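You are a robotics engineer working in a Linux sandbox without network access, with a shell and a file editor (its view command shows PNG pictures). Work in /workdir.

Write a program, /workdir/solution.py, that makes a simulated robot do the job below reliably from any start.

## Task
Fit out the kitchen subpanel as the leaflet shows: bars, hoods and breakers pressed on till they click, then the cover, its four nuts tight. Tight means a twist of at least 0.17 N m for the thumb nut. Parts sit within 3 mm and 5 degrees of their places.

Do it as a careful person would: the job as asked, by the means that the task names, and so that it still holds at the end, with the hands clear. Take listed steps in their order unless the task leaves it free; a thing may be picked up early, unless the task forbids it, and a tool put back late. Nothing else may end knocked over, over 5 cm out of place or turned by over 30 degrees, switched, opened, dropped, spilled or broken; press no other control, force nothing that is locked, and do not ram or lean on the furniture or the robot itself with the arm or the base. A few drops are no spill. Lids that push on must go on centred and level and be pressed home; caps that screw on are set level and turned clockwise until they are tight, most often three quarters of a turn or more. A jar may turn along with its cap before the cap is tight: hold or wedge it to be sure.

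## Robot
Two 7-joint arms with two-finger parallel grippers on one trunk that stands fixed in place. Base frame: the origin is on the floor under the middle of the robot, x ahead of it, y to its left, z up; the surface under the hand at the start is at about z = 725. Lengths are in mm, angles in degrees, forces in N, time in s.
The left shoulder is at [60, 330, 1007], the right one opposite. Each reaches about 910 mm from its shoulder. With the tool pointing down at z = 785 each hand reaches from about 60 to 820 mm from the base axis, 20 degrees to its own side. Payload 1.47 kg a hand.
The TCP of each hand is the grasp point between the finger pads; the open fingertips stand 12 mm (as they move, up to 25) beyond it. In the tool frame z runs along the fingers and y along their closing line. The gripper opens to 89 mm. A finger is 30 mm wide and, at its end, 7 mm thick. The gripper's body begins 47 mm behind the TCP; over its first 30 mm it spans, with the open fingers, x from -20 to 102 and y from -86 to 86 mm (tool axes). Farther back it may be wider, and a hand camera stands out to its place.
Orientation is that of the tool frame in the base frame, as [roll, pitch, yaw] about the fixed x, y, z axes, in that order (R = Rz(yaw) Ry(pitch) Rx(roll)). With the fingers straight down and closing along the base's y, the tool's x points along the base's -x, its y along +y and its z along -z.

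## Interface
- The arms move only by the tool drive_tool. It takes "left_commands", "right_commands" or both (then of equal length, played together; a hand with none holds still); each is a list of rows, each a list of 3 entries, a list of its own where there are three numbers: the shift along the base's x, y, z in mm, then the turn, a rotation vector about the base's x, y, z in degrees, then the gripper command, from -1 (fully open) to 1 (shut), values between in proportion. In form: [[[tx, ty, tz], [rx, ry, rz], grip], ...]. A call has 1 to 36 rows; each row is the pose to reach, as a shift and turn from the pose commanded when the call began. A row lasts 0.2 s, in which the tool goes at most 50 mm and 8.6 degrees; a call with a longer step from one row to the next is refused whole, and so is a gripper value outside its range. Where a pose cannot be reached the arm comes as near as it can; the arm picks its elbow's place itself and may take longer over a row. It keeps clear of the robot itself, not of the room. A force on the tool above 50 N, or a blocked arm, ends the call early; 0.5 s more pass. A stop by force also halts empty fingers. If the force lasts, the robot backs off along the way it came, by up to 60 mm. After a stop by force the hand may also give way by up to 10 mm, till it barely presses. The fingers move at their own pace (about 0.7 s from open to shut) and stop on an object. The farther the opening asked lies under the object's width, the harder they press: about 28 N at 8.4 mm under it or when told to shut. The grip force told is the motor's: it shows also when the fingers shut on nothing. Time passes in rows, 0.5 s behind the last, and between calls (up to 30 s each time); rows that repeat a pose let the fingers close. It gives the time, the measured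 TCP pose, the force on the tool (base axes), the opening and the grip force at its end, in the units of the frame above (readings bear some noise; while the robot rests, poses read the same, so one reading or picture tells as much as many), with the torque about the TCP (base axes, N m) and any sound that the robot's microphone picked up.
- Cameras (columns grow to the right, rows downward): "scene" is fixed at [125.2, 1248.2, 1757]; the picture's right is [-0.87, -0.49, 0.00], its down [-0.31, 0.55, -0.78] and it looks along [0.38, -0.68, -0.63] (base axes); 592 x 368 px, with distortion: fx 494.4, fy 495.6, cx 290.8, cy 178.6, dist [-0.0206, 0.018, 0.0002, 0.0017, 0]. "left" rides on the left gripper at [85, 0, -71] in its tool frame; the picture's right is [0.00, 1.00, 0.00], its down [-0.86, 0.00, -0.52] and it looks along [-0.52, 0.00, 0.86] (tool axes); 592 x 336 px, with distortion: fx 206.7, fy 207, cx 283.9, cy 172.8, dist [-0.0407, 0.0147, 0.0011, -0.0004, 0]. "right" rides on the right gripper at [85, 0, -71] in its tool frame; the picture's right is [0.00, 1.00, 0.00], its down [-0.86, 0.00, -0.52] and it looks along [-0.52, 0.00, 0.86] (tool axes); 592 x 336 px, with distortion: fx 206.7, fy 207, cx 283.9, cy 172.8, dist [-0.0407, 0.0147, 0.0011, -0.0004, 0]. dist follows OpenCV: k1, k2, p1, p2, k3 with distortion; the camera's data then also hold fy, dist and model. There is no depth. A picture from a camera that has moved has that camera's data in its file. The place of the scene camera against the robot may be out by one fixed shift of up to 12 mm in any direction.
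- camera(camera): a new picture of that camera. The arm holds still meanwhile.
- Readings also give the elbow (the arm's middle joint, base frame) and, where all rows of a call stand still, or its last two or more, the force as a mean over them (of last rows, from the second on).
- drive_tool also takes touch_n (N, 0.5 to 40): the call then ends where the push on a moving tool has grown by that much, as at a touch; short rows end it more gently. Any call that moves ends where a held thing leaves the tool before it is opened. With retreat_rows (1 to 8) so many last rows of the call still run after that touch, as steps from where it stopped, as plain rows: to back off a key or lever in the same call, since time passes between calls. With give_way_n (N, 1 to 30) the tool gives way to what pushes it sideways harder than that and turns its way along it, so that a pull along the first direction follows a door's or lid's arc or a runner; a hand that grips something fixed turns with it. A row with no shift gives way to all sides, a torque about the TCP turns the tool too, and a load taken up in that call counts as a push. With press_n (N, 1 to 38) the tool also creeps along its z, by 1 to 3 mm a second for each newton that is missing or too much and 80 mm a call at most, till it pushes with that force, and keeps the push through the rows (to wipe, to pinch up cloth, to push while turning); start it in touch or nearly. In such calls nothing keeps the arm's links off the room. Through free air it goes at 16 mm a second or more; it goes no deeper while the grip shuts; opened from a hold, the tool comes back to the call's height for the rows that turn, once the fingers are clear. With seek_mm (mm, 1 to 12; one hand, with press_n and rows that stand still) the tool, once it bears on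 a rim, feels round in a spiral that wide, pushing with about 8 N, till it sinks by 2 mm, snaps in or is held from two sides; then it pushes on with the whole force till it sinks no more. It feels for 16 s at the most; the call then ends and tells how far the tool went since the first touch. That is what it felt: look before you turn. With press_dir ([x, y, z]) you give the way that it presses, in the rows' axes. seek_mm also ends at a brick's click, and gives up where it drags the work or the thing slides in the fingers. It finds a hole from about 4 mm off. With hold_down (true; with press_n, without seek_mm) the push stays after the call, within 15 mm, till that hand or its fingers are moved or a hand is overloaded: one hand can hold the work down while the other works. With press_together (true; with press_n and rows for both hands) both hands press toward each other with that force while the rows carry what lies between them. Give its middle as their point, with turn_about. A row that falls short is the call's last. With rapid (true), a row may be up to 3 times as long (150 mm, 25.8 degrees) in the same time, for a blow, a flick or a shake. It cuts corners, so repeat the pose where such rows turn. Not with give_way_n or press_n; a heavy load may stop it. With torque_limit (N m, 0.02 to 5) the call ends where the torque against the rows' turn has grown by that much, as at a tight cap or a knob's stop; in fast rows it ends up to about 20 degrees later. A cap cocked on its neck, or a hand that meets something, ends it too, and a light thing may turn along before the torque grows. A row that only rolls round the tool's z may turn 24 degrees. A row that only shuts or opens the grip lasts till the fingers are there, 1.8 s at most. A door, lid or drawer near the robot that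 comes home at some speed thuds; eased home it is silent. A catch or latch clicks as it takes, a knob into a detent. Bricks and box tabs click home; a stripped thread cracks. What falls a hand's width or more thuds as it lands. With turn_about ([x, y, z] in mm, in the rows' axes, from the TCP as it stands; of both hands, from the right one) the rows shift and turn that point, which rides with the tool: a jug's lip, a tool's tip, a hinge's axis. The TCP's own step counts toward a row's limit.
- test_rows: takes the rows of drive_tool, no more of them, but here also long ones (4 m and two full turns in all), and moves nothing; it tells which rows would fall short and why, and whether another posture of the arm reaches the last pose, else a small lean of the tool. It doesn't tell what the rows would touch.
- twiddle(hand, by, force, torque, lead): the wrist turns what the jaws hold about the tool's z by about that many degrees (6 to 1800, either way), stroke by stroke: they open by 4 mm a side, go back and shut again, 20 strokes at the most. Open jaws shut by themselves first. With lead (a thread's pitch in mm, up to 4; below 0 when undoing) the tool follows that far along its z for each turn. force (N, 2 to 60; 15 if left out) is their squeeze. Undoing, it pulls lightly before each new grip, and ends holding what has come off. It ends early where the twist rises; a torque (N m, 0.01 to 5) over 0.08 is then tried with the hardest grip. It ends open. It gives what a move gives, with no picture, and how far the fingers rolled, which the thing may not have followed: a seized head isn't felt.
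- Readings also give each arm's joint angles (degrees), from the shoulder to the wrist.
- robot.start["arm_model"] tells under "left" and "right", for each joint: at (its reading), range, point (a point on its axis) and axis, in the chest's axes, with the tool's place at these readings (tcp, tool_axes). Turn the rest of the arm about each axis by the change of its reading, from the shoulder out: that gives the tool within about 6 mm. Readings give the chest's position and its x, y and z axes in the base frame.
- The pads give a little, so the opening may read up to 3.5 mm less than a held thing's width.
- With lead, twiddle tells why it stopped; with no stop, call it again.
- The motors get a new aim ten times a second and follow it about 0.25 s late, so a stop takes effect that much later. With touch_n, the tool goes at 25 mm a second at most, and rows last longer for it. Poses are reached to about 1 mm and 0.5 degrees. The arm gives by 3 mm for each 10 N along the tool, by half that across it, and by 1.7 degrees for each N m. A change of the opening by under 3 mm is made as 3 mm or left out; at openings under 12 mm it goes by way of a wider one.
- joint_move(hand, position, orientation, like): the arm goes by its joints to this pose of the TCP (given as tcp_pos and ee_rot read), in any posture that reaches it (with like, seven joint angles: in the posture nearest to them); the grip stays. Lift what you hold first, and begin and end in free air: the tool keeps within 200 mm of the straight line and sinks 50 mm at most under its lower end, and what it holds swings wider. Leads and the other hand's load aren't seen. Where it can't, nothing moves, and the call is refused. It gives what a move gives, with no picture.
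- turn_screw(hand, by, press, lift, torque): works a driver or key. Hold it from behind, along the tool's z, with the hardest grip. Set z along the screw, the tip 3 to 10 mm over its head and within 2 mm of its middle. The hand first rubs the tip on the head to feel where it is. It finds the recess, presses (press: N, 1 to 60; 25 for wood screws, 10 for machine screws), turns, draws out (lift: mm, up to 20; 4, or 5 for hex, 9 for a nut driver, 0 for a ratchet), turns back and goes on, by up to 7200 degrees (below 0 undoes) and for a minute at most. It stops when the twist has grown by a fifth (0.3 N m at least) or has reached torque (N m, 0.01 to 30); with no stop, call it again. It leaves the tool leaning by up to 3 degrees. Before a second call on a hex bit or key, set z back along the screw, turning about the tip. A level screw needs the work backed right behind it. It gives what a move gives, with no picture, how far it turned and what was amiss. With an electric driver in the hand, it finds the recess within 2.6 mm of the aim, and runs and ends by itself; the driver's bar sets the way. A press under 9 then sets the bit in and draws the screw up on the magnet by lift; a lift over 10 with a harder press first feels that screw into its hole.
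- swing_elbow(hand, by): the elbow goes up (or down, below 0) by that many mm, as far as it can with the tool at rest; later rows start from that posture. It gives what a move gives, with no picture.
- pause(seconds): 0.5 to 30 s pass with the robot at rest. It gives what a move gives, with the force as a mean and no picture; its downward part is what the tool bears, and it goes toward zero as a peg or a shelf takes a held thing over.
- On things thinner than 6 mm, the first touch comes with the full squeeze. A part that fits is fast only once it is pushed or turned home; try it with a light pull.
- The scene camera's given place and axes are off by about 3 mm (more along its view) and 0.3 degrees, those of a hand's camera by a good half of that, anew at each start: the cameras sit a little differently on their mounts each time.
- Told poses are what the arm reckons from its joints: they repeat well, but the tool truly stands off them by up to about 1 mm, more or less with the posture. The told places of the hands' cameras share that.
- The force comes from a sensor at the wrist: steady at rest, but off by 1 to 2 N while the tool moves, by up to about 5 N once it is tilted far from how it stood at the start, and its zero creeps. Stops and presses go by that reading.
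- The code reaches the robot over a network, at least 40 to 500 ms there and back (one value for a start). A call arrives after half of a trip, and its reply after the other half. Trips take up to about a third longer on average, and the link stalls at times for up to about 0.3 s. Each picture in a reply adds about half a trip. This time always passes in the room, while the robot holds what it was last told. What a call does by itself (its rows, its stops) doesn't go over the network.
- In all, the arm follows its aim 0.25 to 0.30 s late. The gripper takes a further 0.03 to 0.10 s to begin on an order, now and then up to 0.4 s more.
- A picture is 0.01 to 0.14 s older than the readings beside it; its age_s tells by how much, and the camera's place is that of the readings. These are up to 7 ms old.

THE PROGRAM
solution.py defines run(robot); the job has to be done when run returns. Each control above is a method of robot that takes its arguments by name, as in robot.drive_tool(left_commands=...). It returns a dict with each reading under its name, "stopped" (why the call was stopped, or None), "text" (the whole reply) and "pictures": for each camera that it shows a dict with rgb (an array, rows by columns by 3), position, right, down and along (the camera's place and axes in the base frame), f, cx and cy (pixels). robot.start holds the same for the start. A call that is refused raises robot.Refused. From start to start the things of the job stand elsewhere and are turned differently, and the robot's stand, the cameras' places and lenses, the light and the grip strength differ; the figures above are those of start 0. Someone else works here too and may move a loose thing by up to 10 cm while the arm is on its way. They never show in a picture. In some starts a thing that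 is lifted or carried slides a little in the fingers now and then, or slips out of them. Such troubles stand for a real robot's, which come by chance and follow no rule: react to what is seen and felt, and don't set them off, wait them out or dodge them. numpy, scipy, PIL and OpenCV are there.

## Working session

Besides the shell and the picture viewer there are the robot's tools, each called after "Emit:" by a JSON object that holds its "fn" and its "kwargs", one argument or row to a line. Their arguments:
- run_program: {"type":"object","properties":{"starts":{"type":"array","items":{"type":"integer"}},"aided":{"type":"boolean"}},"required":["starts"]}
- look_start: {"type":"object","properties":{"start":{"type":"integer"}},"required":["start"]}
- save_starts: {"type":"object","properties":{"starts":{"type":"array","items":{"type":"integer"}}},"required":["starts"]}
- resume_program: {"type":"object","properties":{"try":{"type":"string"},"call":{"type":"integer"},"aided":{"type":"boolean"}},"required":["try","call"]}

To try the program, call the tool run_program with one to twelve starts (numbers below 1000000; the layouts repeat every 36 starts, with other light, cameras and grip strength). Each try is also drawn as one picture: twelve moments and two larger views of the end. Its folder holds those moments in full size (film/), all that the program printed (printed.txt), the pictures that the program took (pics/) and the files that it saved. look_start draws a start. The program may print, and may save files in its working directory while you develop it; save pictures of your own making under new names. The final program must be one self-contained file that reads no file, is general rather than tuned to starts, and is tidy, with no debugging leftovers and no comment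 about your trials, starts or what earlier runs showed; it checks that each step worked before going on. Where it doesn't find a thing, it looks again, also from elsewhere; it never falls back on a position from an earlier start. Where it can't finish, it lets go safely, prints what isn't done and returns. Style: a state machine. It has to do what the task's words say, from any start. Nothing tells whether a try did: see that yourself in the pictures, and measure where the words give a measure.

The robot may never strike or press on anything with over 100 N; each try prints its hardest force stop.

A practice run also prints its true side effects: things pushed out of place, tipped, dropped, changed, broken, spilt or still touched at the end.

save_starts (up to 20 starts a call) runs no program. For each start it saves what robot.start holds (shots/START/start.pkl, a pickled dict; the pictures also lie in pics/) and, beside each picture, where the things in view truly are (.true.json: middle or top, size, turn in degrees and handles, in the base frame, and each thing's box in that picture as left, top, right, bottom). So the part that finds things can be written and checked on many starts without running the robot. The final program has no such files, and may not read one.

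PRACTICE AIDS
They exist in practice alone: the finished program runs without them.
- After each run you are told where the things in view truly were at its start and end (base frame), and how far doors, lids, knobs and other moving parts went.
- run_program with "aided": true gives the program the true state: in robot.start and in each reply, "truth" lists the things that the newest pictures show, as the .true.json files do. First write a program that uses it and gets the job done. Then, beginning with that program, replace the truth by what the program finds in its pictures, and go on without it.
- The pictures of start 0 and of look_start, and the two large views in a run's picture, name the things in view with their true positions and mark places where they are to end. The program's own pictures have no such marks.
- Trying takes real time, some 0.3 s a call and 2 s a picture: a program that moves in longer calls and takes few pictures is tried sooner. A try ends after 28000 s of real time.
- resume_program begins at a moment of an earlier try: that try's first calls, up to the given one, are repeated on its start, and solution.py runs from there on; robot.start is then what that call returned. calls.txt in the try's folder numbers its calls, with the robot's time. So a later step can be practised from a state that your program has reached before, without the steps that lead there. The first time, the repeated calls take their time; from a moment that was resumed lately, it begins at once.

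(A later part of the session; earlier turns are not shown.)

View /workdir/v/fa0.jpg

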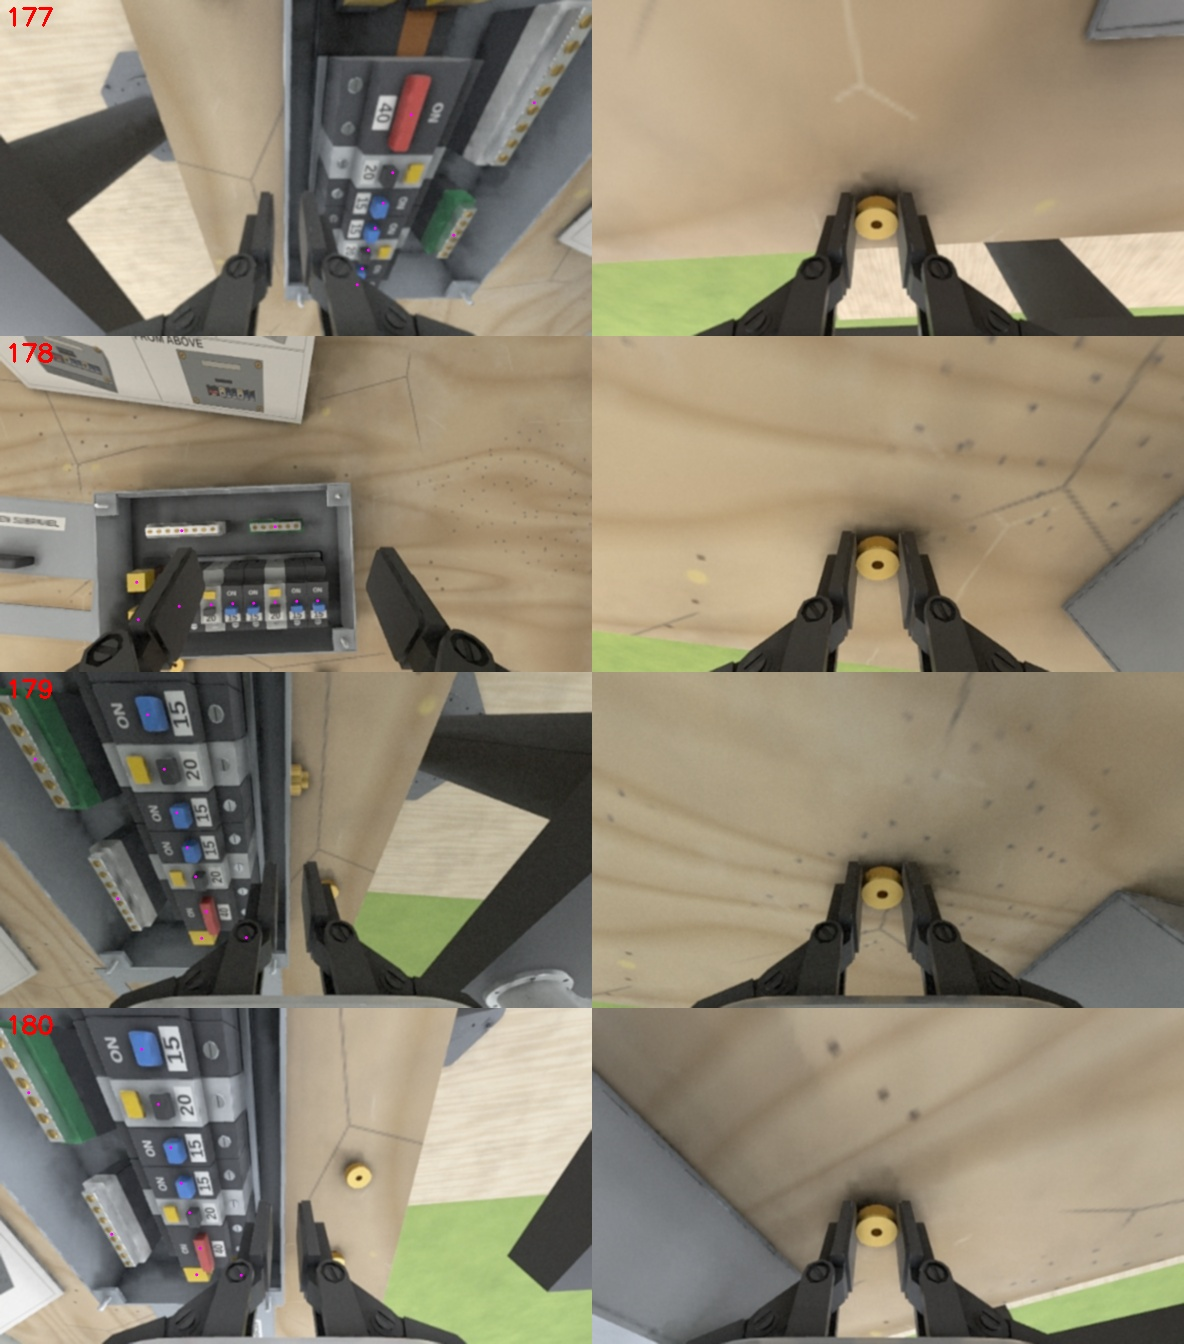

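```bash
cd /workdir && cat > /tmp/c.py <<'E'
import glob
for run,pic in (('051_start178','486_left'),('051_start179','524_left'),('051_start188','439_left')):
    fs=sorted(glob.glob(f'/workdir/runs/{run}/pics/*.png'),key=lambda f:int(f.split('/')[-1].split('_')[0]))
    fs=[f for f in fs if not f.split('/')[-1].startswith('000')]
    L=[l for l in open(f'/workdir/runs/{run}/calls.txt')]
    cams=[int(l.split()[0]) for l in L if l.strip().endswith('camera')]
    m=dict(zip([f.split('/')[-1][:-4] for f in fs],cams))
    k=list(m).index(pic)
    print(run,len(fs),len(cams),list(m.items())[k-2:k+8])
E
python3 /tmp/c.py; grep -n "twiddle" -B12 -A22 solution.py | sed -n 1,90p; grep -n "^STEPS" -B12 -A14 solution.py
```

```text
051_start178 170 170 [('482_left', 432), ('484_left', 434), ('486_left', 436), ('488_left', 438), ('490_left', 440), ('496_left', 445), ('498_left', 447), ('501_left', 450), ('503_left', 452), ('505_left', 454)]
051_start179 169 169 [('510_left', 457), ('516_left', 462), ('524_left', 470), ('528_left', 474), ('530_left', 476), ('533_left', 479), ('535_left', 481), ('537_left', 483), ('541_left', 486), ('548_left', 493)]
051_start188 113 113 [('423_left', 378), ('431_left', 385), ('439_left', 393), ('443_left', 397), ('445_left', 399), ('448_left', 402), ('451_left', 404), ('453_left', 406), ('457_left', 410), ('464_left', 417)]
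2096-        if self.popped:
2097-            raise Setback("a part popped out under the cover")
2098-        return self.leave
2099-
2100-    def screw(self):
2101-        """Runs the nut down its stud until the twist tells that it is tight."""
2102-        hand, turned, stopped = self.holder, 0, None
2103-        at = apply(self.panel.pose, self.plan.seat) + (THREAD + 3.5 + fingertip(hand.grasp.width)) * Z
2104-        hand.let_go()
2105-        hand.move(upright_tool(at, heading(hand.pose[:3, 0])))
2106-        for _ in range(4):
2107-            if not stopped and turned < 540 * THREAD:
2108:                reply = hand.call("twiddle", hand=hand.name, by=1800, lead=1.0, torque=TWIST)
2109-                turned, stopped = turned + abs(reply["fingers rolled"]), reply["stopped"]
2110-        hand.aim_fingers(hand.reading("opening"))
2111-        if "torque" not in str(stopped) or turned < 180 * THREAD:
2112-            raise Setback(f"the nut isn't tight after {turned:.0f} degrees: {stopped}")
2113-        return self.leave
2114-
2115-    def leave(self):
2116-        plan = self.plan
2117-        hand = plan.hand if plan.site is None else plan.hand.other
2118-        if hand.load:
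2119-            hand.let_go()
2120-        self.rise(hand)
2121-        self.loose.remove(plan.thing)
2122-        self.panel.shape = self.panel.shape.joined(plan.thing.shape, plan.seat)
2123-        self.steps[0].remove((plan.thing.shape, plan.seat))
2124-        self.snapped = self.snapped + [(plan.thing.shape, plan.seat)] if plan.thing.shape.push else []
2125-        self.steps = [step for step in self.steps if step]
2126-        self.setbacks, self.plans, self.stops = 0, 0, []
2127-        return self.choose
2128-
2129-    def recover(self):
2130-        """Withdraws the hands and puts down what they hold, so that the bench can be surveyed again."""
454-BREAKERS = SINGLE, DOUBLE, GROUND_FAULT
455-HOOD = Shape("hood", "yellow", [Solid((-11.5, 11.5), (-11.5, 11.5), (0, 19), "yellow")],
456-             4, (UPRIGHT, X_UP, UPSIDE_DOWN), 4,
457-             [Pinch(1, (-11.5, 11.5), [(x, 0, 10) for x in (0, -7, 7)], 15),
458-              Pinch(1, (-11.5, 11.5), grid([0, -7, 7], [0], [3, 16])), Pinch(2, (0, 19), [(0, 0, 0)])], (19, 0))
459-NUT = Shape("nut", "brass", [peg(0, 0, 11.55, (6, 16), "brass", "all"), peg(0, 0, 7, (0, 6), "brass", "all"),
460-                             peg(0, 0, 3.2, (16, 16.1)), peg(0, 0, 3.2, (-0.1, 0))],
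461-            3, (UPRIGHT, ON_RIM, X_UP, UPSIDE_DOWN), 12,
462-            [Pinch(1, (-12, 12), [(0, 0, 11)], 0), Pinch(1, (-12, 12), grid([-10, -3.5, 3.5, 10], [0], [6, 10, 16])),
463-             Pinch(2, (0, 16), [(0, 0, 0)])])
464-
465-# The leaflet's steps: each part with the place of its foot in the enclosure.
466:STEPS = [
467-    [(NEUTRAL_BAR, (POSTS[0][0], 53, 34)), (GROUND_BAR, (POSTS[1][0], 53, 34))],
468-    [(HOOD, (x, y, 35.5)) for x, y in LUGS],
469-    [(DOUBLE, (slot(1.5), -35, 16))],
470-    [(GROUND_FAULT, (slot(k), -35, 16)) for k in (3, 6)],
471-    [(SINGLE, (slot(k), -35, 16)) for k in (4, 5, 7, 8)],
472-    [(COVER, COVER_SEAT)],
473-    [(NUT, (x, y, 65.5)) for x, y in STUDS],
474-]
475-
476-
477-@dataclass(eq=False)
478-class Thing:
479-    """A thing of the job, with its pose while that is known. It is astray if it has fallen onto other things."""
480-    shape: Shape
```

```bash
cd /workdir && cat > solution.py <<'E'
def run(robot):
    seen = {}
    for camera in ("left", "right", "scene"):
        for thing in robot.camera(camera=camera)["truth"]:
            if any(word in str(thing) for word in ("bar", "hood", "enclosure")):
                seen[str({k: v for k, v in thing.items() if k in ("name", "middle", "turn", "turn_deg", "turned")})] = 1
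    print("\n".join(seen))
E
```

```text
(no output)
```

Emit:
{"fn": "resume_program", "kwargs": {
  "try": "051_start178",
  "call": 436,
  "aided": true
}}

```text
start 178: the program ran to its end; ended at 822 s after 3 calls; force stops 0; side effects: none; picture: runs/052_start178/film.png
truly, at the start (base frame, mm): subpanel enclosure middle [678.0, 166.0, 764.0], turned -82.0 degrees; panel cover middle [614.0, 607.0, 739.0], turned -96.0 degrees; neutral bar middle [513.0, 102.0, 736.0], turned -80.0 degrees; ground bar middle [503.0, 250.0, 734.0], turned 80.0 degrees; lug hood middle [432.0, 252.0, 734.0], turned 166.0 degrees; lug hood middle [453.0, 204.0, 734.0], turned 160.0 degrees; double breaker middle [834.0, -72.0, 750.0], turned -33.0 degrees; ground fault breaker middle [570.0, -322.0, 737.0], turned 156.0 degrees; single breaker middle [768.0, -230.0, 737.0], turned -102.0 degrees; single breaker middle [444.0, -90.0, 737.0], turned 164.0 degrees; ground fault breaker middle [577.0, -76.0, 737.0], turned 14.0 degrees; single breaker middle [458.0, -210.0, 737.0], turned -138.0 degrees; single breaker middle [429.0, 33.0, 737.0], turned -133.0 degrees; thumb nut middle [417.0, 334.0, 733.0], turned -70.0 degrees; thumb nut middle [477.0, 331.0, 733.0], turned -17.0 degrees; thumb nut middle [444.0, 112.0, 733.0], turned -51.0 degrees
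truly, at the end (base frame, mm): subpanel enclosure middle [626.0, 245.0, 764.0], turned -88.0 degrees; panel cover middle [619.0, 588.0, 739.0], turned -95.0 degrees; neutral bar middle [677.0, 302.0, 770.0], turned -88.0 degrees; ground bar middle [681.0, 182.0, 770.0], turned 92.0 degrees; lug hood middle [563.0, 359.0, 771.0], turned -178.0 degrees; lug hood middle [611.0, 361.0, 771.0], turned 92.0 degrees; double breaker middle [589.0, 296.0, 775.0], turned -88.0 degrees; ground fault breaker middle [590.0, 258.0, 775.0], turned -88.0 degrees; single breaker middle [595.0, 131.0, 775.0], turned -88.0 degrees; single breaker middle [592.0, 207.0, 775.0], turned -88.0 degrees; ground fault breaker middle [593.0, 182.0, 775.0], turned -88.0 degrees; single breaker middle [591.0, 233.0, 775.0], turned -88.0 degrees; single breaker middle [594.0, 157.0, 775.0], turned -88.0 degrees; thumb nut middle [417.0, 334.0, 733.0], turned -70.0 degrees; thumb nut middle [477.0, 331.0, 733.0], turned -17.0 degrees; thumb nut middle [444.0, 112.0, 733.0], turned -51.0 degrees
{'name': 'subpanel enclosure'}
{'name': 'neutral bar'}
{'name': 'ground bar'}
{'name': 'lug hood'}
```

Emit:
{"fn": "resume_program", "kwargs": {
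  "try": "051_start179",
  "call": 470,
  "aided": true
}}

```text
start 179: the program ran to its end; ended at 1006 s after 3 calls; force stops 0; side effects: none; picture: runs/053_start179/film.png
truly, at the start (base frame, mm): subpanel enclosure middle [672.0, 101.0, 764.0], turned -85.0 degrees; panel cover middle [628.0, 451.0, 739.0], turned 6.0 degrees; neutral bar middle [688.0, -128.0, 734.0], turned -10.0 degrees; ground bar middle [496.0, 154.0, 734.0], turned -80.0 degrees; lug hood middle [483.0, 55.0, 734.0], turned -168.0 degrees; lug hood middle [445.0, -196.0, 734.0], turned 9.0 degrees; double breaker middle [597.0, -391.0, 750.0], turned 143.0 degrees; ground fault breaker middle [700.0, -212.0, 737.0], turned -52.0 degrees; single breaker middle [496.0, -129.0, 737.0], turned -63.0 degrees; single breaker middle [860.0, -154.0, 737.0], turned 76.0 degrees; ground fault breaker middle [655.0, -306.0, 737.0], turned 119.0 degrees; single breaker middle [537.0, -248.0, 737.0], turned 156.0 degrees; single breaker middle [840.0, -297.0, 737.0], turned 53.0 degrees; thumb nut middle [441.0, 140.0, 733.0], turned -82.0 degrees; thumb nut middle [483.0, -12.0, 733.0], turned 171.0 degrees; thumb nut middle [421.0, -88.0, 733.0], turned -37.0 degrees
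truly, at the end (base frame, mm): subpanel enclosure middle [600.0, 67.0, 764.0], turned -84.0 degrees; panel cover middle [628.0, 451.0, 739.0], turned 6.0 degrees; neutral bar middle [648.0, 127.0, 770.0], turned 96.0 degrees; ground bar middle [660.0, 7.0, 770.0], turned 95.0 degrees; lug hood middle [530.0, 176.0, 771.0], turned -174.0 degrees; lug hood middle [578.0, 181.0, 771.0], turned 96.0 degrees; double breaker middle [560.0, 115.0, 775.0], turned -84.0 degrees; ground fault breaker middle [564.0, 78.0, 775.0], turned -84.0 degrees; single breaker middle [569.0, 27.0, 775.0], turned -84.0 degrees; single breaker middle [577.0, -49.0, 775.0], turned -84.0 degrees; ground fault breaker middle [572.0, 2.0, 775.0], turned -84.0 degrees; single breaker middle [567.0, 52.0, 775.0], turned -84.0 degrees; single breaker middle [574.0, -24.0, 775.0], turned -84.0 degrees; thumb nut middle [441.0, 140.0, 733.0], turned -82.0 degrees; thumb nut middle [492.0, 16.0, 737.0], turned 95.0 degrees; thumb nut middle [421.0, -88.0, 733.0], turned -37.0 degrees
{'name': 'subpanel enclosure'}
{'name': 'neutral bar'}
{'name': 'ground bar'}
{'name': 'lug hood'}
```

Emit:
{"fn": "resume_program", "kwargs": {
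  "try": "051_start188",
  "call": 393,
  "aided": true
}}

```text
start 188: the program ran to its end; ended at 703 s after 3 calls; force stops 0; side effects: none; picture: runs/054_start188/film.png
truly, at the start (base frame, mm): subpanel enclosure middle [681.0, 192.0, 764.0], turned -89.0 degrees; panel cover middle [662.0, 613.0, 739.0], turned 180.0 degrees; neutral bar middle [506.0, 52.0, 734.0], turned 93.0 degrees; ground bar middle [455.0, 295.0, 734.0], turned 23.0 degrees; lug hood middle [514.0, 355.0, 734.0], turned -91.0 degrees; lug hood middle [434.0, 498.0, 734.0], turned 27.0 degrees; double breaker middle [636.0, -295.0, 750.0], turned -143.0 degrees; ground fault breaker middle [623.0, -54.0, 737.0], turned 156.0 degrees; single breaker middle [505.0, 199.0, 737.0], turned 40.0 degrees; single breaker middle [785.0, -80.0, 737.0], turned 121.0 degrees; ground fault breaker middle [690.0, -182.0, 737.0], turned -18.0 degrees; single breaker middle [481.0, -182.0, 737.0], turned -2.0 degrees; single breaker middle [460.0, -56.0, 737.0], turned 114.0 degrees; thumb nut middle [507.0, 412.0, 733.0], turned 81.0 degrees; thumb nut middle [531.0, 279.0, 733.0], turned 65.0 degrees; thumb nut middle [429.0, 26.0, 733.0], turned -137.0 degrees
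truly, at the end (base frame, mm): subpanel enclosure middle [616.0, 209.0, 764.0], turned -89.0 degrees; panel cover middle [662.0, 613.0, 739.0], turned 180.0 degrees; neutral bar middle [668.0, 265.0, 770.0], turned 91.0 degrees; ground bar middle [670.0, 145.0, 770.0], turned 91.0 degrees; lug hood middle [555.0, 324.0, 771.0], turned -89.0 degrees; lug hood middle [603.0, 325.0, 771.0], turned 1.0 degrees; double breaker middle [580.0, 261.0, 775.0], turned -89.0 degrees; ground fault breaker middle [580.0, 223.0, 775.0], turned -89.0 degrees; single breaker middle [582.0, 121.0, 775.0], turned -89.0 degrees; single breaker middle [583.0, 96.0, 775.0], turned -89.0 degrees; ground fault breaker middle [582.0, 147.0, 775.0], turned -89.0 degrees; single breaker middle [581.0, 172.0, 775.0], turned -89.0 degrees; single breaker middle [581.0, 197.0, 775.0], turned -89.0 degrees; thumb nut middle [507.0, 412.0, 733.0], turned 81.0 degrees; thumb nut middle [595.0, 426.0, 733.0], turned 54.0 degrees; thumb nut middle [429.0, 26.0, 733.0], turned -137.0 degrees
{'name': 'subpanel enclosure'}
{'name': 'neutral bar'}
{'name': 'ground bar'}
{'name': 'lug hood'}
```

```bash
cd /workdir && cp final_v5.py solution.py && cmp solution.py runs/051_start188/solution.py && echo restored && grep -n "^POSTS\|^LUGS\|^STUDS\|^TWIST\|^THREAD\|POSTS =\|LUGS =\|TWIST" solution.py
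```

```text
restored
441:STUDS = [(-143, -88), (143, 88), (143, -88), (-143, 88)]
442:LUGS = [(-116, -11), (-116, -59)]
443:POSTS = [(-55, 50, 35), (65, 36, 22)]
1634:THREAD = 6
1636:TWIST = 0.28
2108:                reply = hand.call("twiddle", hand=hand.name, by=1800, lead=1.0, torque=TWIST)
```

```bash
cd /workdir && cmp solution.py final_v5.py && cmp solution.py runs/051_start177/solution.py && echo "solution.py is the tested file" && python3 - <<'E'
import numpy as np
seats={'neutral':(-55,53),'ground':(65,53),'hood a':(-116,-59),'hood b':(-116,-11)}
T={178:((626,245,-88),[(677,302),(681,182),(563,359),(611,361)]),
   179:((600,67,-84),[(648,127),(660,7),(530,176),(578,181)]),
   188:((616,209,-89),[(668,265),(670,145),(555,324),(603,325)])}
for s,((x,y,a),P) in T.items():
    c,n=np.cos(np.radians(a)),np.sin(np.radians(a))
    print(s,{k:round(float(np.hypot(x+c*u-n*v-p[0],y+n*u+c*v-p[1])),1) for (k,(u,v)),p in zip(seats.items(),P)})
pull={177:((670,133),(601,125)),178:((678,166),(625,245)),179:((672,101),(601,67)),180:((675,187),(626,203)),181:((667,324),(648,324)),182:((707,153),(627,232)),183:((692,153),(602,119)),184:((697,105),(595,123)),185:((678,221),(608,212)),186:((687,165),(599,180)),187:((663,324),(640,324)),188:((681,192),(615,209))}
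print({s:round(float(np.hypot(a[0]-b[0],a[1]-b[1]))) for s,(a,b) in pull.items()})
E
for r in runs/051_start*; do echo "$r slips $(grep -c 'slipped out' $r/printed.txt) setbacks $(grep -c Setback $r/printed.txt) | $(tail -1 $r/printed.txt)"; done
grep -n "open(\|truth\|pickle\|imread\|imwrite" solution.py
python3 - <<'E'
import cv2,glob,numpy as np
rows=[]
for s in (178,179,185):
    im=cv2.imread(f'/workdir/runs/051_start{s}/film.png'); rows.append(im[600:,:])
cv2.imwrite('/workdir/v/ends.jpg',np.vstack(rows))
E
```

```text
solution.py is the tested file
178 {'neutral': 0.2, 'ground': 0.3, 'hood a': 0.1, 'hood b': 0.5}
179 {'neutral': 1.1, 'ground': 1.0, 'hood a': 0.8, 'hood b': 1.1}
188 {'neutral': 0.1, 'ground': 0.1, 'hood a': 0.0, 'hood b': 0.2}
{177: 69, 178: 95, 179: 79, 180: 52, 181: 19, 182: 112, 183: 96, 184: 104, 185: 71, 186: 89, 187: 23, 188: 68}
runs/051_start177 slips 0 setbacks 0 | The subpanel is fitted out.
runs/051_start178 slips 3 setbacks 3 | The subpanel is fitted out.
runs/051_start179 slips 2 setbacks 2 | The subpanel is fitted out.
runs/051_start180 slips 1 setbacks 1 | The subpanel is fitted out.
runs/051_start181 slips 0 setbacks 1 | The subpanel is fitted out.
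runs/051_start182 slips 2 setbacks 2 | The subpanel is fitted out.
runs/051_start183 slips 0 setbacks 1 | The subpanel is fitted out.
runs/051_start184 slips 5 setbacks 7 | The subpanel is fitted out.
runs/051_start185 slips 0 setbacks 0 | The subpanel is fitted out.
runs/051_start186 slips 0 setbacks 0 | The subpanel is fitted out.
runs/051_start187 slips 2 setbacks 3 | The subpanel is fitted out.
runs/051_start188 slips 0 setbacks 0 | The subpanel is fitted out.
```

View /workdir/v/ends.jpg

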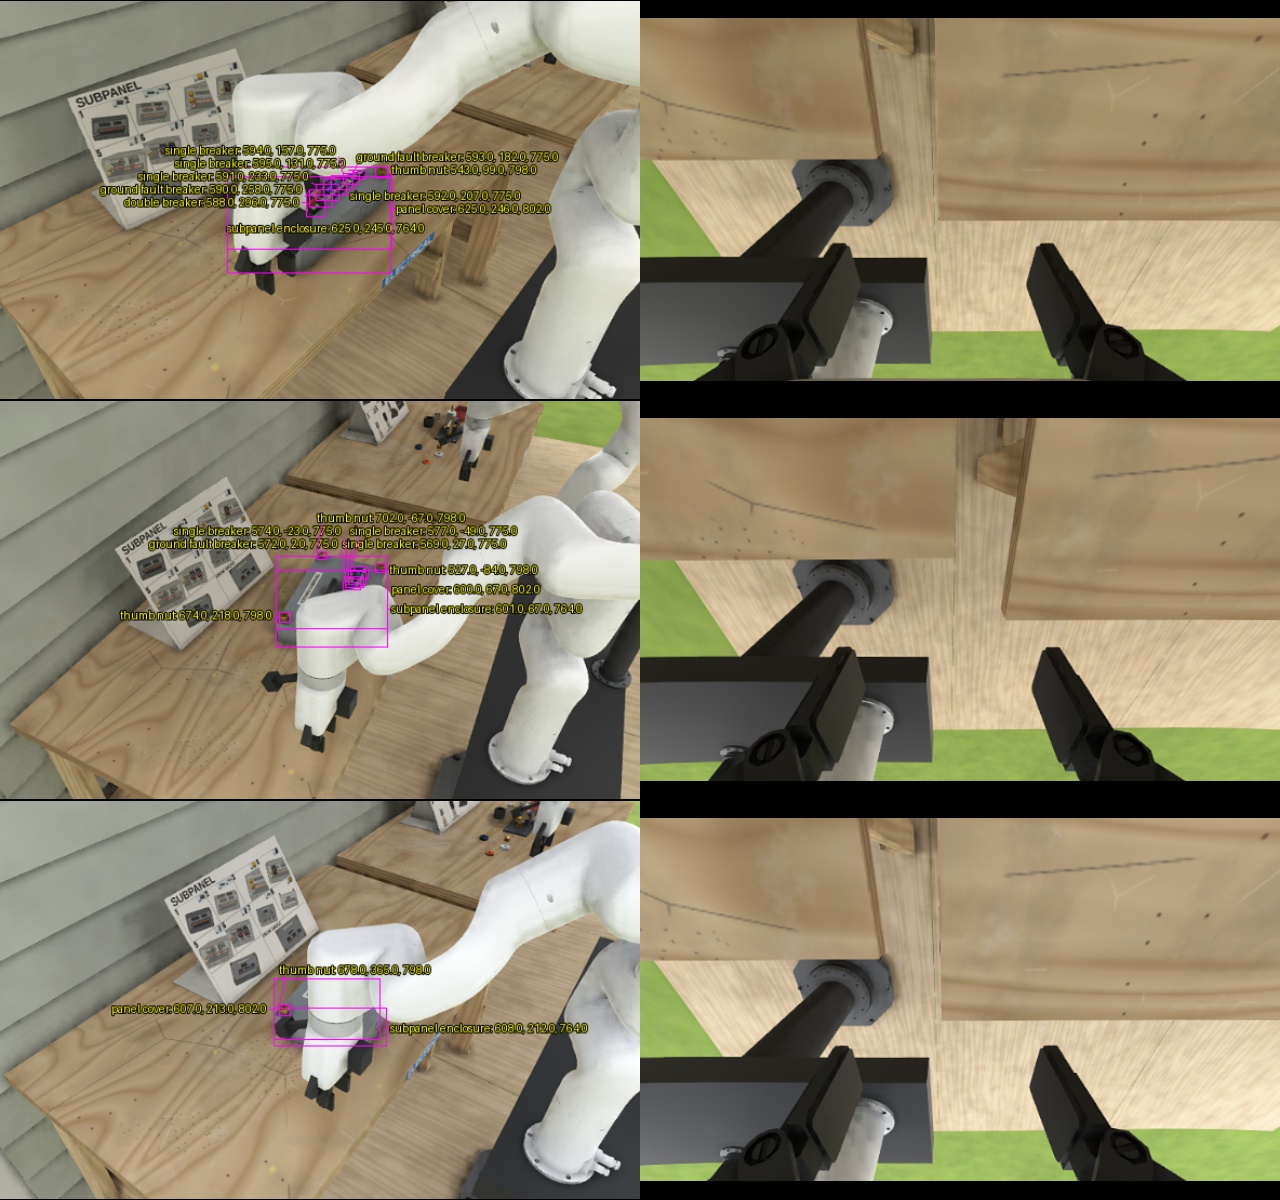

